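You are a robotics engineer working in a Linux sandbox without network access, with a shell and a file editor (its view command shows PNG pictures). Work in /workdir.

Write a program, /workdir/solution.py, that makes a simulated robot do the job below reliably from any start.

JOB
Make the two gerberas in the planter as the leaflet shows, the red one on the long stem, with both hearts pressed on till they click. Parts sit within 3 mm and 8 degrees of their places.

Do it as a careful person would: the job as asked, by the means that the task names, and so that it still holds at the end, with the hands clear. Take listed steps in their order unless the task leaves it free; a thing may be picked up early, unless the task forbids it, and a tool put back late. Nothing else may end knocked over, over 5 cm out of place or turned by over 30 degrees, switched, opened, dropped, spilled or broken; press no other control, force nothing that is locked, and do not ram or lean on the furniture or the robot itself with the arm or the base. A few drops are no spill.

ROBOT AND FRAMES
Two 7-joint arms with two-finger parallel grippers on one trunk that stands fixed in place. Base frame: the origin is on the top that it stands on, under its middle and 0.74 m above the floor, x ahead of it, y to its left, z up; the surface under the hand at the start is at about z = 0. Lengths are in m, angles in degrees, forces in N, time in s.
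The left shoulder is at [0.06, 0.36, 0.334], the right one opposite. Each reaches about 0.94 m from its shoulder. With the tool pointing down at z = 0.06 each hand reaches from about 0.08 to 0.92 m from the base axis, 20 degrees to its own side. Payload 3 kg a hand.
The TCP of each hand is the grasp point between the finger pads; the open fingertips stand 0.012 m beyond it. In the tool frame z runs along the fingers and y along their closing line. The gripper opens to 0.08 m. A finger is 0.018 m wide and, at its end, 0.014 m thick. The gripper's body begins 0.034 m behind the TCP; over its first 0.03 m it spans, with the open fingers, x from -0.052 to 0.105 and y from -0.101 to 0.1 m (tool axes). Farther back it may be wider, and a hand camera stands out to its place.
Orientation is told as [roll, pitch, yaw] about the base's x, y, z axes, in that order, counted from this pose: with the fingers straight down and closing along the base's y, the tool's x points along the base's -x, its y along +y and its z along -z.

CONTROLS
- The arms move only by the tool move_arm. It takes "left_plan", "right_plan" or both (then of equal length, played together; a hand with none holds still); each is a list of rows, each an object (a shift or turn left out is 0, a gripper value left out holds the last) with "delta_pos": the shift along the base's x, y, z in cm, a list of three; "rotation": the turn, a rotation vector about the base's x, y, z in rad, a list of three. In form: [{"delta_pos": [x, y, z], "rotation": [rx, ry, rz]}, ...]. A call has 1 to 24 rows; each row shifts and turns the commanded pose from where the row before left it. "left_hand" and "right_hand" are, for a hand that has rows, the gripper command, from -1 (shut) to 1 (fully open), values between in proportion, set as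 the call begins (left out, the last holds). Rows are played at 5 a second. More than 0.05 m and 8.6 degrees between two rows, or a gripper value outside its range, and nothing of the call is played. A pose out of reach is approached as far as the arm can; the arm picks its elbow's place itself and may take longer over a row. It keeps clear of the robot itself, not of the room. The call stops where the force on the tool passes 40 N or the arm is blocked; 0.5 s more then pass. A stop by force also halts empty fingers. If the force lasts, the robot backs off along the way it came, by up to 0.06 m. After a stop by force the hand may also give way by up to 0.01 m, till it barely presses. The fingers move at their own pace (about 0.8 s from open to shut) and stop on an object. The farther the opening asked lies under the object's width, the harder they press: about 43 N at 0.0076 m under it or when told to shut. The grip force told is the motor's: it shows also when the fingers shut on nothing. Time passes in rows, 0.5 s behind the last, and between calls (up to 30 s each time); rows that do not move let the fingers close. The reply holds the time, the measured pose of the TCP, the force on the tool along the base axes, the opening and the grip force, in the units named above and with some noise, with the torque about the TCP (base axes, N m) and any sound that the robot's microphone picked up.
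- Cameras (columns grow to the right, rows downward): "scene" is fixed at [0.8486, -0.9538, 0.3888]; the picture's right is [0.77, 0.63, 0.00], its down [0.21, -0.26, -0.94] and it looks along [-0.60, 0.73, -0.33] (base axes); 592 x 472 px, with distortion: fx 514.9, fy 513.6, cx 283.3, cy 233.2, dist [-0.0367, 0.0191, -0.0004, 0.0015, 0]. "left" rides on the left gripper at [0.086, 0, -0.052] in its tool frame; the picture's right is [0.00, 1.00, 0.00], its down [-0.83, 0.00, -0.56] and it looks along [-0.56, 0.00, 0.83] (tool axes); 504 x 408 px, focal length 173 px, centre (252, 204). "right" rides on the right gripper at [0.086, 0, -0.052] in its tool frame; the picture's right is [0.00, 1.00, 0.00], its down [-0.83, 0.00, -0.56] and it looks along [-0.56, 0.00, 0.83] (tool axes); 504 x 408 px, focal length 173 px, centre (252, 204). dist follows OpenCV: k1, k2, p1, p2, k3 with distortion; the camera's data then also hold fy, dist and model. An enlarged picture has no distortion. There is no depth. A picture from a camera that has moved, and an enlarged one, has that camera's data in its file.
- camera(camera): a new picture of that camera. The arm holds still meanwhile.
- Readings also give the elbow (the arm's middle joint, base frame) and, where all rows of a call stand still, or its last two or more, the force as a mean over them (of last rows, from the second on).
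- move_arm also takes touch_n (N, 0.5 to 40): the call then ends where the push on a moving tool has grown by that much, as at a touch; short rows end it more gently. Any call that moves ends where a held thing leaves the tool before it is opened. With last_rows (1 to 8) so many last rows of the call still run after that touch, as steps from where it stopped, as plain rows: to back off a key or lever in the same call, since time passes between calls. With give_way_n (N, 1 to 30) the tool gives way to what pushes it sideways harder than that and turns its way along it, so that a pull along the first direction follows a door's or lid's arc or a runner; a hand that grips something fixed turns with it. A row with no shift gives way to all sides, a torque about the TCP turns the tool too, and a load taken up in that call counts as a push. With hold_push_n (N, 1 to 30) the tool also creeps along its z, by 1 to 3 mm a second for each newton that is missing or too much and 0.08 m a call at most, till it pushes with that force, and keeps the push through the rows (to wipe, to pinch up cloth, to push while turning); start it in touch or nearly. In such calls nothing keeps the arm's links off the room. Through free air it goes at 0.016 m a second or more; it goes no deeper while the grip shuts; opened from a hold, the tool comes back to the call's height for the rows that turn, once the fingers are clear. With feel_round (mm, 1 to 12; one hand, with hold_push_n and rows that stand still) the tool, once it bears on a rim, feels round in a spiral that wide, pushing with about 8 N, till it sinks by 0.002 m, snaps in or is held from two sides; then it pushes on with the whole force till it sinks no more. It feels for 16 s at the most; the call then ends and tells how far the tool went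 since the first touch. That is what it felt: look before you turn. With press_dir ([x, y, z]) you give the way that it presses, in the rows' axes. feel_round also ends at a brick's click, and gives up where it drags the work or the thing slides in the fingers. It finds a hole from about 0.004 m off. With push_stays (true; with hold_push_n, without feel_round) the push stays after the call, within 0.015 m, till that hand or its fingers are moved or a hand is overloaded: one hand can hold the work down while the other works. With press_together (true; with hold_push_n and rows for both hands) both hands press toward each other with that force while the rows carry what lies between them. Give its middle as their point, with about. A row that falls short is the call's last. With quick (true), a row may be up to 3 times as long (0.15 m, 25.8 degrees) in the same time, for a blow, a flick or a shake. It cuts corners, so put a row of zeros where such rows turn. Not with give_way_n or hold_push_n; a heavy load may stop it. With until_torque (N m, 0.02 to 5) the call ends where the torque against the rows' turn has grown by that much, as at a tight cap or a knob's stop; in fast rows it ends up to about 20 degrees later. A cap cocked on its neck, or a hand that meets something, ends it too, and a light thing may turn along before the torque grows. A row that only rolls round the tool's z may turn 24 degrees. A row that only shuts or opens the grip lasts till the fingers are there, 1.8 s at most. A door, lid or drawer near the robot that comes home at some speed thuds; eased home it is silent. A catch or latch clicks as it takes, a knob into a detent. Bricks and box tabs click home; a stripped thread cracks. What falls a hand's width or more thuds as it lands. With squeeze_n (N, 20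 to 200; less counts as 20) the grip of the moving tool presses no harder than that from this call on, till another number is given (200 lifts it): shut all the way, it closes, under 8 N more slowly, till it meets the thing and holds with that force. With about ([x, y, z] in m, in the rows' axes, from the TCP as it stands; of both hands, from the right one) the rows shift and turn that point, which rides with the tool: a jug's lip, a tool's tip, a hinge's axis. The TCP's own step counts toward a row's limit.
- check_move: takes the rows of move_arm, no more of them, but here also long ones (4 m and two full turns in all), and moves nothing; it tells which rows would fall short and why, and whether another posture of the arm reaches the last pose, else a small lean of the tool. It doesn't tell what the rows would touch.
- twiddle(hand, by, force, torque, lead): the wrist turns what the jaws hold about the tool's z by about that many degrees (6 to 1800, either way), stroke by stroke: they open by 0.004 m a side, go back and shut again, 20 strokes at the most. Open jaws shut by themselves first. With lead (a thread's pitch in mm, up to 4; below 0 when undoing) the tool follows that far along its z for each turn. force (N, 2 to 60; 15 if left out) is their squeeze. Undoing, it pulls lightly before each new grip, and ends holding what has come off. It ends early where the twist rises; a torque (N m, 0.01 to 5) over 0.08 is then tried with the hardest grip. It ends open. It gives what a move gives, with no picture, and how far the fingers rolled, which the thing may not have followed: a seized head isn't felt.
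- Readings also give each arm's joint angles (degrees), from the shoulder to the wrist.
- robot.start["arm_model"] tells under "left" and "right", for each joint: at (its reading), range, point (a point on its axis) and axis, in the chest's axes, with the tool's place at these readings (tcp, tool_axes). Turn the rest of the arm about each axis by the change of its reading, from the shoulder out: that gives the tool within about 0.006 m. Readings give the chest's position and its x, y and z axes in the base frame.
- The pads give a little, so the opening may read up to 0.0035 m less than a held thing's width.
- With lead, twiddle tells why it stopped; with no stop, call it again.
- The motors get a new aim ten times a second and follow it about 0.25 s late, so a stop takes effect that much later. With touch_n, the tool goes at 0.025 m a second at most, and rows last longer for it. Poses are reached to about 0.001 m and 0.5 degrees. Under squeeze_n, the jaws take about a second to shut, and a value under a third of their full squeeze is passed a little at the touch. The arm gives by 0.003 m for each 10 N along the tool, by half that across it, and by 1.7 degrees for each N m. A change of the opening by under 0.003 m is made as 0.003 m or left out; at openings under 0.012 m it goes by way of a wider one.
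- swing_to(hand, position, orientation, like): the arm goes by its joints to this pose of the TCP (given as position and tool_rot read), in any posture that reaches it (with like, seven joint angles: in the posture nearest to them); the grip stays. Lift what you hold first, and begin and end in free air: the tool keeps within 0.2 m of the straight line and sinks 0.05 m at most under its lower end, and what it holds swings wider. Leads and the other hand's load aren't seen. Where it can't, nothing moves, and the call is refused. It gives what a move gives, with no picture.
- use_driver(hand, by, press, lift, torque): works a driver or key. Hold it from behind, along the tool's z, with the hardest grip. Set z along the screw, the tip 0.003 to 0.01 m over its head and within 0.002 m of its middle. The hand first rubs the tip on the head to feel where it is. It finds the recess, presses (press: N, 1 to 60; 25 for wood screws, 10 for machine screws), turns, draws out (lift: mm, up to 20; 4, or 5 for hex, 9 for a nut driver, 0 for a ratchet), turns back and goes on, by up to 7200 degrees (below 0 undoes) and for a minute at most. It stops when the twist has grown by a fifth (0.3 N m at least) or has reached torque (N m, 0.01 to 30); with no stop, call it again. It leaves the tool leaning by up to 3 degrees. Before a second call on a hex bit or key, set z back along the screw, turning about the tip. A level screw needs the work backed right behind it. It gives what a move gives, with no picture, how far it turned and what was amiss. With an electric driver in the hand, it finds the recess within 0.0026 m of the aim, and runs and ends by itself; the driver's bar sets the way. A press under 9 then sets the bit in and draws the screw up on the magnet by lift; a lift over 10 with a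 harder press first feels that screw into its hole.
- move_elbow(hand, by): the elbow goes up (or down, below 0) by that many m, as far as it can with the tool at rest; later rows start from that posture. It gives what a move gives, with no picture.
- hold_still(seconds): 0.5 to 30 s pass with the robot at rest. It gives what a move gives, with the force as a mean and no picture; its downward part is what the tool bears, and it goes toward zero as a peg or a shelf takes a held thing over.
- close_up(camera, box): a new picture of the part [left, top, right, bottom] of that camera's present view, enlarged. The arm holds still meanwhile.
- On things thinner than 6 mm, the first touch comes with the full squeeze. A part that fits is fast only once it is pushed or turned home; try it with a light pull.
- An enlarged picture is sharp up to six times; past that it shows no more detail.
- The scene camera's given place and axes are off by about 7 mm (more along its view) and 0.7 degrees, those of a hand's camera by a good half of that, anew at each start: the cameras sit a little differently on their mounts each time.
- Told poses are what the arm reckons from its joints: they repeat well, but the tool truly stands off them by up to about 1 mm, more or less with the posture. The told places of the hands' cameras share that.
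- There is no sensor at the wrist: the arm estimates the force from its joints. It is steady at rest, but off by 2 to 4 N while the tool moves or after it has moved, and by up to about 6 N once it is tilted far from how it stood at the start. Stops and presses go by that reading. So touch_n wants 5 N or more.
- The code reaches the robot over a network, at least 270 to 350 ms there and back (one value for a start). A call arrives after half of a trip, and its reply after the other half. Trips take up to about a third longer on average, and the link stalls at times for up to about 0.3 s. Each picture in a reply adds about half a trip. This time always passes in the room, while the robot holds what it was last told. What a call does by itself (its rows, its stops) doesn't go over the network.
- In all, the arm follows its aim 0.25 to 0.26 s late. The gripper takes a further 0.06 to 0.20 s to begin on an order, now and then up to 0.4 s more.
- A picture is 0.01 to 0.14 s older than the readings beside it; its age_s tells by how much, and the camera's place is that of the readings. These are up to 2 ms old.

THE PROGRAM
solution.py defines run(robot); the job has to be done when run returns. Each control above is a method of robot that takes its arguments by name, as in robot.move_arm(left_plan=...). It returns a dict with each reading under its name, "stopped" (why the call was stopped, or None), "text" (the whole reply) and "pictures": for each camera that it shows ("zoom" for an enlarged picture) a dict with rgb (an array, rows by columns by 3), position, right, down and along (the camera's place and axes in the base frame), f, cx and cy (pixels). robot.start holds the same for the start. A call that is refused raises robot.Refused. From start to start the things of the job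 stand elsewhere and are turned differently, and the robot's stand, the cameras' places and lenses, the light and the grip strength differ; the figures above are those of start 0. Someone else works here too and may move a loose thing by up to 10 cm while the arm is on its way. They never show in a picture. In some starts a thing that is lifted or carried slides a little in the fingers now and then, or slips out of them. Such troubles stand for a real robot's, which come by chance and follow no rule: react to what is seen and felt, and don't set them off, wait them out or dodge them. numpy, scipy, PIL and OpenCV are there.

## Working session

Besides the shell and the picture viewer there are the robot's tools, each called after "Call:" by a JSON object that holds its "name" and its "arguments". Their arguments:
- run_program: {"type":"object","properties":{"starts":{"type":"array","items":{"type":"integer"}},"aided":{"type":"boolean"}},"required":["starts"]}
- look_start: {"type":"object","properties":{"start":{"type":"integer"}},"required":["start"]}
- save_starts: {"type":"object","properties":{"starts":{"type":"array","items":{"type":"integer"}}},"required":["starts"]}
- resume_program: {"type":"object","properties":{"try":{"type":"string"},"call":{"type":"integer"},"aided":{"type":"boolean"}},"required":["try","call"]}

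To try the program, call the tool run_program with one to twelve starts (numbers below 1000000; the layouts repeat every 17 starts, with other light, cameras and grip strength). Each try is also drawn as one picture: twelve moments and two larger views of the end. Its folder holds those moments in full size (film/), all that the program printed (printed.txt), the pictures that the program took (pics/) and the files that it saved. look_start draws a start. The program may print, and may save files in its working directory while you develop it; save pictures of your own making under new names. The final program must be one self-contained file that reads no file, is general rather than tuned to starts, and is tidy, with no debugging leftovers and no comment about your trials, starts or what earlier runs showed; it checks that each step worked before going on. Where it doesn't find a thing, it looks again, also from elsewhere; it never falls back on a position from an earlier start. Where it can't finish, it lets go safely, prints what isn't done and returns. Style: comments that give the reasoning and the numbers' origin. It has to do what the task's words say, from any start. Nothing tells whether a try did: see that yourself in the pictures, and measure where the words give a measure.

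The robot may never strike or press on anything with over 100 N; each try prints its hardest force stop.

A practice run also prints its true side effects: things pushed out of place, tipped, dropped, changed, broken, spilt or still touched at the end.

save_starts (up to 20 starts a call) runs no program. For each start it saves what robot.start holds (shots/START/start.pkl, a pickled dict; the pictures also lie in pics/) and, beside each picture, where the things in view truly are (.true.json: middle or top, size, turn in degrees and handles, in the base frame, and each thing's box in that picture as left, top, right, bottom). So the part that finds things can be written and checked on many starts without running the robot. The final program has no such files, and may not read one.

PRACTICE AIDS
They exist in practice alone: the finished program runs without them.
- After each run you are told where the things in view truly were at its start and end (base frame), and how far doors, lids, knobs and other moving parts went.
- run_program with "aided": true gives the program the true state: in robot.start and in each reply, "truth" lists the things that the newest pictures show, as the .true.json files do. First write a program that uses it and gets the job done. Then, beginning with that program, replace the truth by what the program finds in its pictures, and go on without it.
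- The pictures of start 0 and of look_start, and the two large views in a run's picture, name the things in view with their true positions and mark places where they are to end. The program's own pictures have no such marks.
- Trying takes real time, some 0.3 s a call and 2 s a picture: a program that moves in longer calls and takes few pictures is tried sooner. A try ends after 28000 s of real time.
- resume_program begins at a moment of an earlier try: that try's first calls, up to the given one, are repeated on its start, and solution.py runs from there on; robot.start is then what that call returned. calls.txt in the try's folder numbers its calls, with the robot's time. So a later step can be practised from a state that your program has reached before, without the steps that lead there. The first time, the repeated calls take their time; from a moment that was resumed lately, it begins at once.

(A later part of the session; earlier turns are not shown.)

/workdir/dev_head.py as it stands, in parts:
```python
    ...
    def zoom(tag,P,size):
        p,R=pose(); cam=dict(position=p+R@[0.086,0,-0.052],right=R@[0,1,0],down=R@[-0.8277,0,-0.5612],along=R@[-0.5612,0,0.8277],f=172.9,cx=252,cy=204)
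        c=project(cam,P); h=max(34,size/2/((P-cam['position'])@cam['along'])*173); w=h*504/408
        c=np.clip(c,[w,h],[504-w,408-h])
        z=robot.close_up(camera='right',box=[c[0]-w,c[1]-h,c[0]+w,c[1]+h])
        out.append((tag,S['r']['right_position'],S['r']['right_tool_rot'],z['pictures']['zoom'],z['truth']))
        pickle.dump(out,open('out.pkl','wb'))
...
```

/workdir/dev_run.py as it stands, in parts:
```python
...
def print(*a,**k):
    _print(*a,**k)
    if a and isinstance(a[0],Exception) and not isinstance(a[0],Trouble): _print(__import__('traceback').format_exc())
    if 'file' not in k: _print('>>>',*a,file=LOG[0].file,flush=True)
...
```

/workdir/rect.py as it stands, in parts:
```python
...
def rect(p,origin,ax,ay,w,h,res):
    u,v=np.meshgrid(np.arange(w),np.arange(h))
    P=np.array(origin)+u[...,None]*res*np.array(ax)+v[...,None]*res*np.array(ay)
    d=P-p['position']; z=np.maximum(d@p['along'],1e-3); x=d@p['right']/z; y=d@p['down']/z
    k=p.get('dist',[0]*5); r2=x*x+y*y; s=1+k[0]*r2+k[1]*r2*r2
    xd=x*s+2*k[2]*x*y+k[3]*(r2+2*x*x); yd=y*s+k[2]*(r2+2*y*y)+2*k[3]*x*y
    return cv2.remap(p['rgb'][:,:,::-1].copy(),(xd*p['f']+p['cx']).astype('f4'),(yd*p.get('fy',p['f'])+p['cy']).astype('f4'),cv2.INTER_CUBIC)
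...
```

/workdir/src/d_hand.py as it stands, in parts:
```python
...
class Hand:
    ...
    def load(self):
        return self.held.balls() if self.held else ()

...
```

Call:
{"name": "run_program", "arguments": {"starts": [206,207,208,209,211,212,213,214,215,216,217,218]}}

```text
start 206: the program ran to its end; ended at 684 s after 419 calls; force stops 0; side effects: none; picture: runs/051_start206/film.png
truly, at the start (base frame, m): stick planter middle [0.337, 0.206, 0.026], turned -145.0 degrees; long green stem middle [0.409, 0.134, 0.083], turned -45.0 degrees; green sepal ring middle [0.48, 0.381, 0.006], turned -70.0 degrees; large red petal ring middle [0.185, 0.287, 0.006], turned 88.0 degrees; small red petal ring middle [0.313, -0.167, 0.006], turned -173.0 degrees; short green stem middle [0.338, 0.063, 0.066], turned -45.0 degrees; green sepal ring middle [0.175, 0.116, 0.006], turned 123.0 degrees; large yellow petal ring middle [0.277, -0.02, 0.006], turned -144.0 degrees; small yellow petal ring middle [0.588, 0.249, 0.006], turned 134.0 degrees; brown flower heart middle [0.443, 0.073, 0.007], turned 144.0 degrees; brown flower heart middle [0.105, 0.062, 0.007], turned 60.0 degrees; leaflet middle [0.582, -0.028, 0.133], turned -135.0 degrees; stem block middle [0.373, 0.099, 0.015], turned -135.0 degrees
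truly, at the end (base frame, m): stick planter middle [0.337, 0.206, 0.026], turned -145.0 degrees; long green stem middle [0.384, 0.24, 0.103], turned -40.0 degrees; green sepal ring middle [0.384, 0.239, 0.151], turned -66.0 degrees; large red petal ring middle [0.384, 0.24, 0.162], turned 170.0 degrees; small red petal ring middle [0.384, 0.24, 0.173], turned -118.0 degrees; short green stem middle [0.289, 0.173, 0.086], turned -19.0 degrees; green sepal ring middle [0.29, 0.172, 0.116], turned 110.0 degrees; large yellow petal ring middle [0.289, 0.172, 0.127], turned -164.0 degrees; small yellow petal ring middle [0.289, 0.172, 0.138], turned -161.0 degrees; brown flower heart middle [0.289, 0.173, 0.151], turned 174.0 degrees; brown flower heart middle [0.384, 0.24, 0.186], turned 50.0 degrees
Both gerberas are made.

start 207: the program ran to its end; ended at 731 s after 438 calls; force stops 0; side effects: none; picture: runs/051_start207/film.png
truly, at the start (base frame, m): stick planter middle [0.22, -0.165, 0.026], turned 72.0 degrees; long green stem middle [0.338, -0.055, 0.083], turned 48.0 degrees; green sepal ring middle [0.011, -0.188, 0.006], turned 35.0 degrees; large red petal ring middle [0.31, 0.158, 0.006], turned 151.0 degrees; small red petal ring middle [0.467, -0.285, 0.006], turned 140.0 degrees; short green stem middle [0.412, -0.122, 0.066], turned 48.0 degrees; green sepal ring middle [0.456, -0.504, 0.006], turned -61.0 degrees; large yellow petal ring middle [0.541, -0.173, 0.006], turned -54.0 degrees; small yellow petal ring middle [0.077, 0.116, 0.006], turned 34.0 degrees; brown flower heart middle [0.449, -0.012, 0.007], turned 17.0 degrees; brown flower heart middle [0.385, -0.268, 0.007], turned 94.0 degrees; leaflet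 middle [0.606, 0.029, 0.133], turned -42.0 degrees; stem block middle [0.375, -0.088, 0.015], turned -42.0 degrees
truly, at the end (base frame, m): stick planter middle [0.22, -0.165, 0.026], turned 72.0 degrees; long green stem middle [0.238, -0.11, 0.103], turned 36.0 degrees; green sepal ring middle [0.203, -0.22, 0.116], turned -77.0 degrees; large red petal ring middle [0.238, -0.11, 0.162], turned 173.0 degrees; small red petal ring middle [0.239, -0.11, 0.173], turned -145.0 degrees; short green stem middle [0.203, -0.22, 0.086], turned 131.0 degrees; green sepal ring middle [0.238, -0.109, 0.151], turned 32.0 degrees; large yellow petal ring middle [0.203, -0.22, 0.127], turned 27.0 degrees; small yellow petal ring middle [0.203, -0.22, 0.138], turned 43.0 degrees; brown flower heart middle [0.238, -0.11, 0.186], turned -8.0 degrees; brown flower heart middle [0.203, -0.22, 0.151], turned -86.0 degrees
no free way for the right arm
the sepal ring has slipped out of the fingers
Both gerberas are made.

start 208: the program ran to its end; ended at 844 s after 491 calls; force stops 0; side effects: none; picture: runs/051_start208/film.png
truly, at the start (base frame, m): stick planter middle [0.273, 0.178, 0.026], turned -128.0 degrees; long green stem middle [0.433, 0.125, 0.083], turned -46.0 degrees; green sepal ring middle [0.343, 0.392, 0.006], turned -34.0 degrees; large red petal ring middle [0.532, 0.303, 0.006], turned -162.0 degrees; small red petal ring middle [0.202, -0.219, 0.006], turned -152.0 degrees; short green stem middle [0.36, 0.056, 0.066], turned -46.0 degrees; green sepal ring middle [0.127, 0.067, 0.006], turned -36.0 degrees; large yellow petal ring middle [0.285, -0.032, 0.006], turned -46.0 degrees; small yellow petal ring middle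 [0.652, 0.422, 0.006], turned -52.0 degrees; brown flower heart middle [0.404, 0.257, 0.007], turned -96.0 degrees; brown flower heart middle [0.152, 0.208, 0.007], turned -57.0 degrees; leaflet middle [0.586, 0.01, 0.133], turned -131.0 degrees; stem block middle [0.397, 0.091, 0.015], turned -136.0 degrees
truly, at the end (base frame, m): stick planter middle [0.273, 0.178, 0.026], turned -128.0 degrees; long green stem middle [0.308, 0.223, 0.103], turned -30.0 degrees; green sepal ring middle [0.236, 0.132, 0.116], turned 40.0 degrees; large red petal ring middle [0.308, 0.223, 0.162], turned -162.0 degrees; small red petal ring middle [0.309, 0.223, 0.173], turned 78.0 degrees; short green stem middle [0.236, 0.132, 0.086], turned -31.0 degrees; green sepal ring middle [0.309, 0.223, 0.151], turned -68.0 degrees; large yellow petal ring middle [0.237, 0.132, 0.127], turned -51.0 degrees; small yellow petal ring middle [0.236, 0.132, 0.138], turned -40.0 degrees; brown flower heart middle [0.236, 0.132, 0.151], turned 121.0 degrees; brown flower heart middle [0.308, 0.223, 0.186], turned -71.0 degrees
the sepal ring has slipped out of the fingers
Both gerberas are made.

start 209: the program ran to its end; ended at 815 s after 493 calls; force stops 0; side effects: none; picture: runs/051_start209/film.png
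truly, at the start (base frame, m): stick planter middle [0.238, -0.271, 0.026], turned 91.0 degrees; long green stem middle [0.349, -0.09, 0.083], turned 23.0 degrees; green sepal ring middle [0.063, -0.226, 0.006], turned -173.0 degrees; large red petal ring middle [0.225, -0.024, 0.006], turned 129.0 degrees; small red petal ring middle [0.489, -0.402, 0.006], turned -55.0 degrees; short green stem middle [0.388, -0.182, 0.066], turned 23.0 degrees; green sepal ring middle [0.345, -0.386, 0.006], turned 138.0 degrees; large yellow petal ring middle [0.61, -0.255, 0.006], turned -123.0 degrees; small yellow petal ring middle [0.29, 0.22, 0.006], turned -169.0 degrees; brown flower heart middle [0.085, 0.016, 0.007], turned -164.0 degrees; brown flower heart middle [0.478, -0.206, 0.007], turned 111.0 degrees; leaflet middle [0.596, 0.008, 0.133], turned -45.0 degrees; stem block middle [0.368, -0.136, 0.015], turned -67.0 degrees
truly, at the end (base frame, m): stick planter middle [0.238, -0.271, 0.026], turned 91.0 degrees; long green stem middle [0.237, -0.213, 0.103], turned -66.0 degrees; green sepal ring middle [0.237, -0.213, 0.151], turned 127.0 degrees; large red petal ring middle [0.237, -0.213, 0.162], turned 134.0 degrees; small red petal ring middle [0.237, -0.213, 0.173], turned 34.0 degrees; short green stem middle [0.239, -0.329, 0.086], turned 98.0 degrees; green sepal ring middle [0.239, -0.329, 0.116], turned 93.0 degrees; large yellow petal ring middle [0.239, -0.329, 0.127], turned 122.0 degrees; small yellow petal ring middle [0.239, -0.329, 0.138], turned 21.0 degrees; brown flower heart middle [0.237, -0.213, 0.186], turned 116.0 degrees; brown flower heart middle [0.239, -0.329, 0.151], turned 56.0 degrees
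Both gerberas are made.

start 211: the program ran to its end; ended at 732 s after 441 calls; force stops 0; side effects: none; picture: runs/051_start211/film.png
truly, at the start (base frame, m): stick planter middle [0.264, -0.294, 0.026], turned -112.0 degrees; long green stem middle [0.337, -0.077, 0.083], turned 38.0 degrees; green sepal ring middle [0.306, 0.066, 0.006], turned 151.0 degrees; large red petal ring middle [0.24, -0.014, 0.006], turned 130.0 degrees; small red petal ring middle [0.397, -0.421, 0.006], turned 133.0 degrees; short green stem middle [0.398, -0.156, 0.066], turned 38.0 degrees; green sepal ring middle [0.442, -0.045, 0.006], turned 179.0 degrees; large yellow petal ring middle [0.537, -0.53, 0.006], turned -95.0 degrees; small yellow petal ring middle [0.136, -0.108, 0.006], turned 18.0 degrees; brown flower heart middle [0.116, 0.115, 0.007], turned 91.0 degrees; brown flower heart middle [0.462, -0.261, 0.007], turned 121.0 degrees; leaflet middle [0.556, 0.079, 0.133], turned -48.0 degrees; stem block middle [0.368, -0.116, 0.015], turned -52.0 degrees
truly, at the end (base frame, m): stick planter middle [0.264, -0.294, 0.026], turned -112.0 degrees; long green stem middle [0.285, -0.241, 0.103], turned 27.0 degrees; green sepal ring middle [0.242, -0.348, 0.116], turned -51.0 degrees; large red petal ring middle [0.285, -0.241, 0.162], turned 145.0 degrees; small red petal ring middle [0.285, -0.241, 0.173], turned 173.0 degrees; short green stem middle [0.242, -0.348, 0.086], turned -73.0 degrees; green sepal ring middle [0.285, -0.241, 0.151], turned 163.0 degrees; large yellow petal ring middle [0.242, -0.348, 0.127], turned -108.0 degrees; small yellow petal ring middle [0.242, -0.348, 0.138], turned 73.0 degrees; brown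 flower heart middle [0.285, -0.241, 0.186], turned 101.0 degrees; brown flower heart middle [0.242, -0.348, 0.151], turned 151.0 degrees
Both gerberas are made.

start 212: the program ran to its end; ended at 701 s after 433 calls; force stops 0; side effects: none; picture: runs/051_start212/film.png
truly, at the start (base frame, m): stick planter middle [0.317, -0.227, 0.026], turned 45.0 degrees; long green stem middle [0.4, -0.045, 0.083], turned 50.0 degrees; green sepal ring middle [0.139, -0.195, 0.006], turned -92.0 degrees; large red petal ring middle [0.296, 0.036, 0.006], turned -151.0 degrees; small red petal ring middle [0.458, -0.387, 0.006], turned -110.0 degrees; short green stem middle [0.477, -0.109, 0.066], turned 50.0 degrees; green sepal ring middle [0.601, -0.375, 0.006], turned -179.0 degrees; large yellow petal ring middle [0.516, -0.24, 0.006], turned -161.0 degrees; small yellow petal ring middle [0.231, -0.127, 0.006], turned -33.0 degrees; brown flower heart middle [0.095, 0.066, 0.007], turned -94.0 degrees; brown flower heart middle [0.411, -0.557, 0.007], turned 90.0 degrees; leaflet middle [0.577, 0.069, 0.133], turned -47.0 degrees; stem block middle [0.439, -0.077, 0.015], turned -40.0 degrees
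truly, at the end (base frame, m): stick planter middle [0.317, -0.227, 0.026], turned 45.0 degrees; long green stem middle [0.358, -0.186, 0.103], turned 40.0 degrees; green sepal ring middle [0.277, -0.267, 0.116], turned -32.0 degrees; large red petal ring middle [0.358, -0.186, 0.162], turned -166.0 degrees; small red petal ring middle [0.358, -0.186, 0.173], turned -76.0 degrees; short green stem middle [0.276, -0.267, 0.086], turned 30.0 degrees; green sepal ring middle [0.358, -0.186, 0.151], turned -159.0 degrees; large yellow petal ring middle [0.277, -0.267, 0.127], turned -156.0 degrees; small yellow petal ring middle [0.277, -0.267, 0.138], turned -78.0 degrees; brown flower heart middle [0.358, -0.186, 0.186], turned -59.0 degrees; brown flower heart middle [0.276, -0.267, 0.151], turned 131.0 degrees
the sepal ring is not where it was
Both gerberas are made.

start 213: the program ran to its end; ended at 816 s after 489 calls; force stops 0; side effects: none; picture: runs/051_start213/film.png
truly, at the start (base frame, m): stick planter middle [0.251, -0.226, 0.026], turned -147.0 degrees; long green stem middle [0.341, -0.059, 0.083], turned 45.0 degrees; green sepal ring middle [0.1, -0.148, 0.006], turned -98.0 degrees; large red petal ring middle [0.168, -0.008, 0.006], turned -157.0 degrees; small red petal ring middle [0.557, -0.326, 0.006], turned 162.0 degrees; short green stem middle [0.411, -0.13, 0.066], turned 45.0 degrees; green sepal ring middle [0.421, -0.338, 0.006], turned -118.0 degrees; large yellow petal ring middle [0.338, -0.453, 0.006], turned 177.0 degrees; small yellow petal ring middle [0.166, 0.197, 0.006], turned -171.0 degrees; brown flower heart middle [0.258, 0.054, 0.007], turned -92.0 degrees; brown flower heart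 middle [0.325, -0.292, 0.007], turned 93.0 degrees; leaflet middle [0.511, 0.052, 0.133], turned -38.0 degrees; stem block middle [0.376, -0.094, 0.015], turned -45.0 degrees
truly, at the end (base frame, m): stick planter middle [0.251, -0.226, 0.026], turned -147.0 degrees; long green stem middle [0.3, -0.195, 0.103], turned 37.0 degrees; green sepal ring middle [0.202, -0.257, 0.116], turned -177.0 degrees; large red petal ring middle [0.3, -0.194, 0.162], turned -152.0 degrees; small red petal ring middle [0.3, -0.194, 0.173], turned -172.0 degrees; short green stem middle [0.202, -0.257, 0.086], turned 15.0 degrees; green sepal ring middle [0.3, -0.194, 0.151], turned -123.0 degrees; large yellow petal ring middle [0.202, -0.257, 0.127], turned -31.0 degrees; small yellow petal ring middle [0.202, -0.257, 0.138], turned -126.0 degrees; brown flower heart middle [0.202, -0.257, 0.151], turned 139.0 degrees; brown flower heart middle [0.3, -0.194, 0.186], turned 113.0 degrees
Both gerberas are made.

start 214: the program ran to its end; ended at 969 s after 582 calls; force stops 0; side effects: none; picture: runs/051_start214/film.png
truly, at the start (base frame, m): stick planter middle [0.326, -0.204, 0.026], turned -47.0 degrees; long green stem middle [0.365, -0.058, 0.083], turned 58.0 degrees; green sepal ring middle [0.131, 0.061, 0.006], turned -116.0 degrees; large red petal ring middle [0.3, 0.072, 0.006], turned 66.0 degrees; small red petal ring middle [0.255, -0.277, 0.006], turned 146.0 degrees; short green stem middle [0.45, -0.111, 0.066], turned 58.0 degrees; green sepal ring middle [0.495, -0.502, 0.006], turned 28.0 degrees; large yellow petal ring middle [0.534, -0.184, 0.006], turned -36.0 degrees; small yellow petal ring middle [0.187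, 0.168, 0.006], turned 171.0 degrees; brown flower heart middle [0.153, -0.067, 0.007], turned -14.0 degrees; brown flower heart middle [0.646, -0.406, 0.007], turned -35.0 degrees; leaflet middle [0.627, 0.021, 0.133], turned -43.0 degrees; stem block middle [0.408, -0.084, 0.015], turned -32.0 degrees
truly, at the end (base frame, m): stick planter middle [0.326, -0.204, 0.026], turned -47.0 degrees; long green stem middle [0.286, -0.162, 0.103], turned 44.0 degrees; green sepal ring middle [0.286, -0.162, 0.151], turned -141.0 degrees; large red petal ring middle [0.286, -0.162, 0.162], turned 36.0 degrees; small red petal ring middle [0.286, -0.162, 0.173], turned -163.0 degrees; short green stem middle [0.366, -0.246, 0.086], turned 66.0 degrees; green sepal ring middle [0.366, -0.247, 0.116], turned 131.0 degrees; large yellow petal ring middle [0.366, -0.247, 0.127], turned -35.0 degrees; small yellow petal ring middle [0.366, -0.247, 0.138], turned 56.0 degrees; brown flower heart middle [0.366, -0.247, 0.151], turned -37.0 degrees; brown flower heart middle [0.286, -0.162, 0.186], turned 40.0 degrees
the sepal ring is not where it was
the small yellow ring has slipped out of the fingers
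the small yellow ring has slipped out of the fingers
Both gerberas are made.

start 215: the program ran to its end; ended at 610 s after 396 calls; force stops 0; side effects: none; picture: runs/051_start215/film.png
truly, at the start (base frame, m): stick planter middle [0.248, -0.26, 0.026], turned 121.0 degrees; long green stem middle [0.34, -0.107, 0.083], turned 56.0 degrees; green sepal ring middle [0.13, -0.074, 0.006], turned -73.0 degrees; large red petal ring middle [0.19, 0.042, 0.006], turned 139.0 degrees; small red petal ring middle [0.54, -0.18, 0.006], turned 129.0 degrees; short green stem middle [0.423, -0.163, 0.066], turned 56.0 degrees; green sepal ring middle [0.564, -0.347, 0.006], turned -102.0 degrees; large yellow petal ring middle [0.589, -0.496, 0.006], turned 49.0 degrees; small yellow petal ring middle [0.056, 0.12, 0.006], turned 38.0 degrees; brown flower heart middle [0.346, 0.064, 0.007], turned 22.0 degrees; brown flower heart middle [0.5, -0.42, 0.007], turned 4.0 degrees; leaflet middle [0.602, 0.016, 0.133], turned -48.0 degrees; stem block middle [0.381, -0.135, 0.015], turned -34.0 degrees
truly, at the end (base frame, m): stick planter middle [0.248, -0.26, 0.026], turned 121.0 degrees; long green stem middle [0.218, -0.21, 0.103], turned 67.0 degrees; green sepal ring middle [0.277, -0.31, 0.116], turned -89.0 degrees; large red petal ring middle [0.218, -0.211, 0.162], turned 164.0 degrees; small red petal ring middle [0.218, -0.211, 0.173], turned 99.0 degrees; short green stem middle [0.277, -0.31, 0.086], turned -14.0 degrees; green sepal ring middle [0.218, -0.211, 0.151], turned -96.0 degrees; large yellow petal ring middle [0.277, -0.31, 0.127], turned 65.0 degrees; small yellow petal ring middle [0.278, -0.31, 0.138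], turned 8.0 degrees; brown flower heart middle [0.277, -0.31, 0.151], turned -18.0 degrees; brown flower heart middle [0.218, -0.21, 0.186], turned 59.0 degrees
Both gerberas are made.

start 216: the program ran to its end; ended at 672 s after 425 calls; force stops 0; side effects: none; picture: runs/051_start216/film.png
truly, at the start (base frame, m): stick planter middle [0.257, 0.232, 0.026], turned -7.0 degrees; long green stem middle [0.475, 0.077, 0.083], turned -61.0 degrees; green sepal ring middle [0.66, 0.385, 0.006], turned -51.0 degrees; large red petal ring middle [0.432, 0.302, 0.006], turned -59.0 degrees; small red petal ring middle [0.068, -0.095, 0.006], turned -115.0 degrees; short green stem middle [0.388, 0.028, 0.066], turned -61.0 degrees; green sepal ring middle [0.084, 0.144, 0.006], turned -155.0 degrees; large yellow petal ring middle [0.273, -0.023, 0.006], turned -122.0 degrees; small yellow petal ring middle [0.571, 0.267, 0.006], turned -120.0 degrees; brown flower heart middle [0.493, 0.187, 0.007], turned -145.0 degrees; brown flower heart middle [0.139, 0.083, 0.007], turned -12.0 degrees; leaflet middle [0.597, -0.041, 0.133], turned -133.0 degrees; stem block middle [0.432, 0.053, 0.015], turned -151.0 degrees
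truly, at the end (base frame, m): stick planter middle [0.257, 0.232, 0.026], turned -7.0 degrees; long green stem middle [0.199, 0.239, 0.103], turned 145.0 degrees; green sepal ring middle [0.199, 0.238, 0.151], turned -111.0 degrees; large red petal ring middle [0.199, 0.238, 0.162], turned -44.0 degrees; small red petal ring middle [0.199, 0.238, 0.173], turned -100.0 degrees; short green stem middle [0.314, 0.226, 0.086], turned -46.0 degrees; green sepal ring middle [0.315, 0.226, 0.116], turned -134.0 degrees; large yellow petal ring middle [0.315, 0.226, 0.127], turned -142.0 degrees; small yellow petal ring middle [0.315, 0.226, 0.138], turned 49.0 degrees; brown flower heart middle [0.199, 0.239, 0.186], turned 175.0 degrees; brown flower heart middle [0.314, 0.226, 0.151], turned -63.0 degrees
Both gerberas are made.

start 217: the program ran to its end; ended at 668 s after 423 calls; force stops 0; side effects: none; picture: runs/051_start217/film.png
truly, at the start (base frame, m): stick planter middle [0.316, -0.239, 0.026], turned 93.0 degrees; long green stem middle [0.382, -0.064, 0.083], turned 45.0 degrees; green sepal ring middle [0.154, 0.183, 0.006], turned -92.0 degrees; large red petal ring middle [0.214, 0.014, 0.006], turned -130.0 degrees; small red petal ring middle [0.659, -0.292, 0.006], turned -69.0 degrees; short green stem middle [0.454, -0.134, 0.066], turned 45.0 degrees; green sepal ring middle [0.556, -0.428, 0.006], turned 85.0 degrees; large yellow petal ring middle [0.562, -0.207, 0.006], turned 43.0 degrees; small yellow petal ring middle [0.106, -0.188, 0.006], turned 68.0 degrees; brown flower heart middle [0.074, -0.073, 0.007], turned 117.0 degrees; brown flower heart middle [0.423, -0.416, 0.007], turned 99.0 degrees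; leaflet middle [0.61, 0.043, 0.133], turned -46.0 degrees; stem block middle [0.418, -0.099, 0.015], turned -45.0 degrees
truly, at the end (base frame, m): stick planter middle [0.316, -0.239, 0.026], turned 93.0 degrees; long green stem middle [0.313, -0.18, 0.103], turned 36.0 degrees; green sepal ring middle [0.313, -0.18, 0.151], turned -111.0 degrees; large red petal ring middle [0.313, -0.181, 0.162], turned -120.0 degrees; small red petal ring middle [0.313, -0.18, 0.173], turned -13.0 degrees; short green stem middle [0.318, -0.297, 0.086], turned 31.0 degrees; green sepal ring middle [0.318, -0.297, 0.116], turned 75.0 degrees; large yellow petal ring middle [0.318, -0.297, 0.127], turned -8.0 degrees; small yellow petal ring middle [0.318, -0.297, 0.138], turned 73.0 degrees; brown flower heart middle [0.313, -0.18, 0.186], turned 128.0 degrees; brown flower heart middle [0.318, -0.297, 0.151], turned 159.0 degrees
Both gerberas are made.

start 218: the program ran to its end; ended at 722 s after 437 calls; force stops 0; side effects: none; picture: runs/051_start218/film.png
truly, at the start (base frame, m): stick planter middle [0.245, -0.203, 0.026], turned 37.0 degrees; long green stem middle [0.391, -0.02, 0.083], turned 29.0 degrees; green sepal ring middle [0.171, -0.039, 0.006], turned -104.0 degrees; large red petal ring middle [0.307, 0.05, 0.006], turned 143.0 degrees; small red petal ring middle [0.706, -0.363, 0.006], turned 23.0 degrees; short green stem middle [0.439, -0.108, 0.066], turned 29.0 degrees; green sepal ring middle [0.386, -0.402, 0.006], turned 109.0 degrees; large yellow petal ring middle [0.541, -0.319, 0.006], turned 16.0 degrees; small yellow petal ring middle [0.297, 0.208, 0.006], turned 47.0 degrees; brown flower heart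 middle [0.169, 0.103, 0.007], turned 119.0 degrees; brown flower heart middle [0.552, -0.443, 0.007], turned -90.0 degrees; leaflet middle [0.568, 0.06, 0.133], turned -41.0 degrees; stem block middle [0.415, -0.064, 0.015], turned -61.0 degrees
truly, at the end (base frame, m): stick planter middle [0.245, -0.203, 0.026], turned 37.0 degrees; long green stem middle [0.291, -0.168, 0.103], turned 14.0 degrees; green sepal ring middle [0.198, -0.237, 0.116], turned -133.0 degrees; large red petal ring middle [0.29, -0.168, 0.162], turned 134.0 degrees; small red petal ring middle [0.291, -0.168, 0.173], turned 86.0 degrees; short green stem middle [0.198, -0.237, 0.086], turned 129.0 degrees; green sepal ring middle [0.29, -0.168, 0.151], turned -95.0 degrees; large yellow petal ring middle [0.198, -0.237, 0.127], turned -90.0 degrees; small yellow petal ring middle [0.198, -0.237, 0.138], turned -112.0 degrees; brown flower heart middle [0.198, -0.237, 0.151], turned 149.0 degrees; brown flower heart middle [0.29, -0.168, 0.186], turned -9.0 degrees
the small yellow ring has slipped out of the fingers
Both gerberas are made.
```

```bash
cd /workdir && python3 - <<'E'
import numpy as np
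D={206:((.337,.206,-145),(.384,.24),(.289,.173)),207:((.22,-.165,72),(.238,-.11),(.203,-.22)),208:((.273,.178,-128),(.308,.223),(.236,.132)),
209:((.238,-.271,91),(.237,-.213),(.239,-.329)),211:((.264,-.294,-112),(.285,-.241),(.242,-.348)),212:((.317,-.227,45),(.358,-.186),(.276,-.267)),
213:((.251,-.226,-147),(.3,-.194),(.202,-.257)),214:((.326,-.204,-47),(.286,-.162),(.366,-.247)),215:((.248,-.26,121),(.218,-.21),(.277,-.31)),
216:((.257,.232,-7),(.199,.239),(.314,.226)),217:((.316,-.239,93),(.313,-.18),(.318,-.297)),218:((.245,-.203,37),(.29,-.168),(.198,-.237))}
for s,(p,r,y) in D.items():
    h=np.array([np.cos(np.radians(p[2])),np.sin(np.radians(p[2]))]); S=[np.array(p[:2])+k*.058*h for k in(-1,1)]
    print(s,[round(1000*min(np.linalg.norm(np.array(x)-k) for k in S),1) for x in (r,y)], 'red at +axis' if (np.array(r)-p[:2])@h>0 else 'red at -axis')
E
for d in runs/051*; do echo $d $(grep -c "snap" $d/calls.txt) $(tail -1 $d/printed.txt | cut -c1-80); done; ls -S runs/051_start214/pics | head -3
```

```text
206 [np.float64(0.9), np.float64(0.6)] red at -axis
207 [np.float64(0.2), np.float64(0.9)] red at +axis
208 [np.float64(1.0), np.float64(1.3)] red at -axis
209 [np.float64(0.0), np.float64(0.0)] red at +axis
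211 [np.float64(1.1), np.float64(0.4)] red at -axis
212 [np.float64(0.0), np.float64(1.0)] red at +axis
213 [np.float64(0.5), np.float64(0.7)] red at -axis
214 [np.float64(0.6), np.float64(0.7)] red at -axis
215 [np.float64(0.3), np.float64(0.9)] red at +axis
216 [np.float64(0.4), np.float64(1.2)] red at -axis
217 [np.float64(1.1), np.float64(1.0)] red at +axis
218 [np.float64(1.3), np.float64(1.1)] red at +axis
runs/051_start206 0 Both gerberas are made.
runs/051_start207 0 Both gerberas are made.
runs/051_start208 0 Both gerberas are made.
runs/051_start209 0 Both gerberas are made.
runs/051_start211 0 Both gerberas are made.
runs/051_start212 0 Both gerberas are made.
runs/051_start213 0 Both gerberas are made.
runs/051_start214 0 Both gerberas are made.
runs/051_start215 0 Both gerberas are made.
runs/051_start216 0 Both gerberas are made.
runs/051_start217 0 Both gerberas are made.
runs/051_start218 0 Both gerberas are made.
000_scene.png
098_zoom.png
097_zoom.png
```

View /workdir/runs/051_start214/film.png

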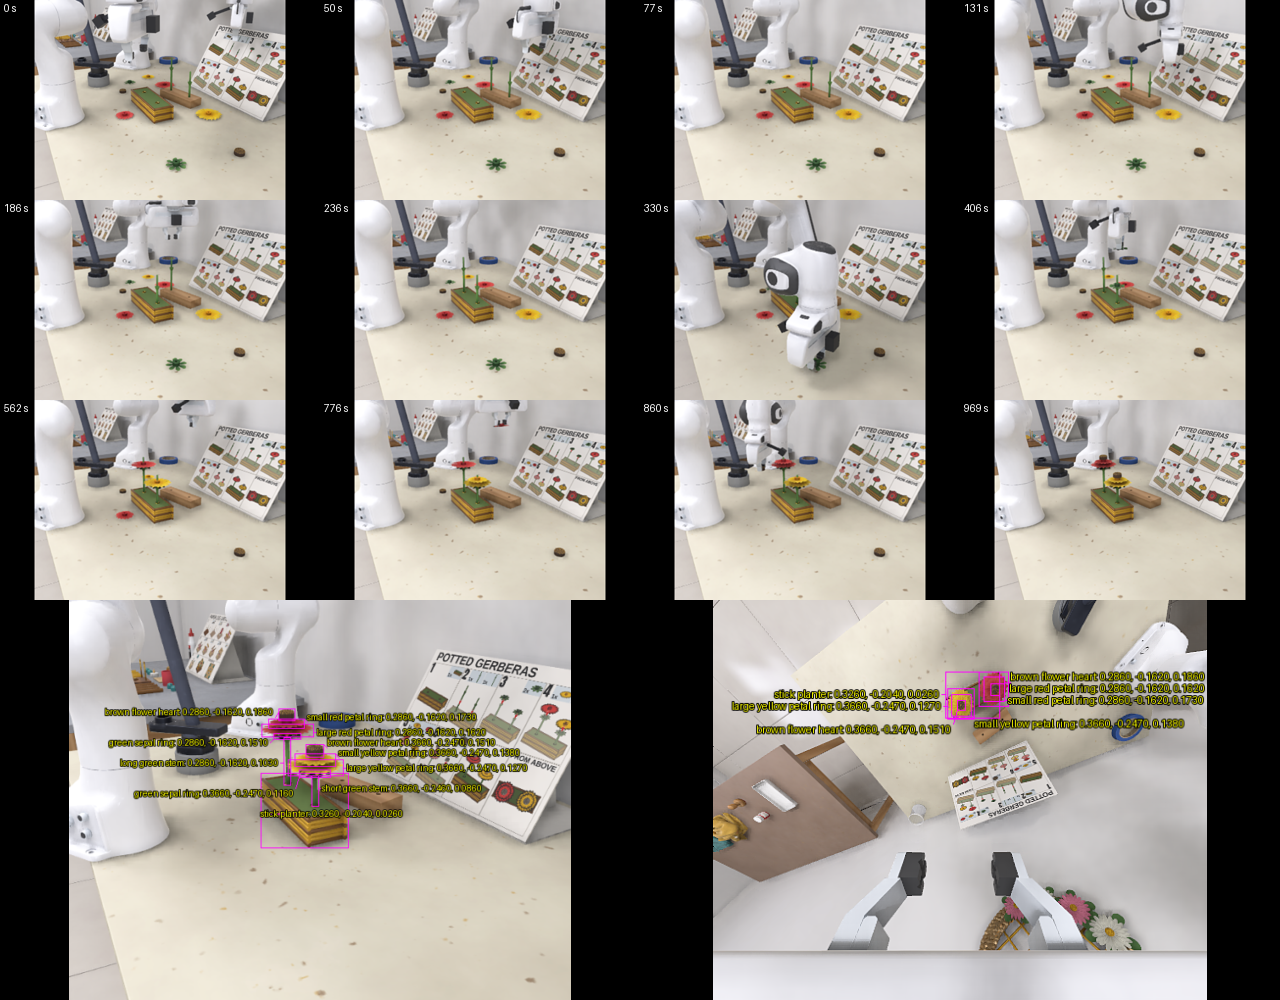

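```bash
cd /workdir && cat rect.py | head -30; ls pics | head; ls runs | head -5; ls runs/001*/pics | head -20
```

```text
import pickle,numpy as np,cv2
def rect(p,origin,ax,ay,w,h,res):
    u,v=np.meshgrid(np.arange(w),np.arange(h))
    P=np.array(origin)+u[...,None]*res*np.array(ax)+v[...,None]*res*np.array(ay)
    d=P-p['position']; z=np.maximum(d@p['along'],1e-3); x=d@p['right']/z; y=d@p['down']/z
    k=p.get('dist',[0]*5); r2=x*x+y*y; s=1+k[0]*r2+k[1]*r2*r2
    xd=x*s+2*k[2]*x*y+k[3]*(r2+2*x*x); yd=y*s+k[2]*(r2+2*y*y)+2*k[3]*x*y
    return cv2.remap(p['rgb'][:,:,::-1].copy(),(xd*p['f']+p['cx']).astype('f4'),(yd*p.get('fy',p['f'])+p['cy']).astype('f4'),cv2.INTER_CUBIC)
if __name__=='__main__':
  ims=[]
  for s in (6,8,9,3,2,15):
    p=pickle.load(open(f'shots/{s}/start.pkl','rb'))['pictures']['scene']
    im=rect(p,[1.2,1.0,0],[0,-1,0],[-1,0,0],500,400,0.004)
    for x in range(0,500,50): cv2.line(im,(x,0),(x,500),(255,0,255) if x==250 else (0,255,255),1)
    for y in range(0,500,50): cv2.line(im,(0,y),(500,y),(255,0,255) if y==300 else (0,255,255),1)
    ims.append(im)
  cv2.imwrite('m1.png',np.vstack([np.hstack(ims[:3]),np.hstack(ims[3:])]))
002_start11
003_start11
004_start11
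005_start5
006_start13ls: cannot access 'runs/001*/pics': No such file or directory
```

```bash
cd /workdir && python3 - <<'E'
import json,glob,numpy as np,cv2
from rect import rect
c=np.array([0.627,0.021,0.133]); yaw=np.radians(-43); back=np.array([np.cos(yaw+np.pi/2),np.sin(yaw+np.pi/2),0]); right=np.cross(back,[0,0,1.])
up=np.array([0,0,np.cos(np.radians(30))])+back*0.5
best=[]
for f in glob.glob('runs/051_start214/pics/*zoom.json'):
    j=json.load(open(f)); 
    if 'position' not in j: print(j.keys()); break
    p={k:np.array(j[k]) for k in('position','right','down','along')}; p.update(f=j['f'],cx=j['cx'],cy=j['cy'],rgb=cv2.imread(f[:-4]+'png')[:,:,::-1])
    im=rect(p,c-0.23*right+0.17*up,right,-up,1150,850,0.0004)
    d=c-p['position']
    if im.any() and d@p['along']>0: best.append((p['f']/np.linalg.norm(d),im))
out=np.zeros((850,1150,3),np.uint8)
for s,im in sorted(best,key=lambda b:b[0]):
    m=cv2.erode(im.any(2).astype(np.uint8),np.ones((7,7)))>0; out[m]=im[m]
cv2.imwrite('leaf_check.png',out); print(len(best))
E
```

```text
34
```

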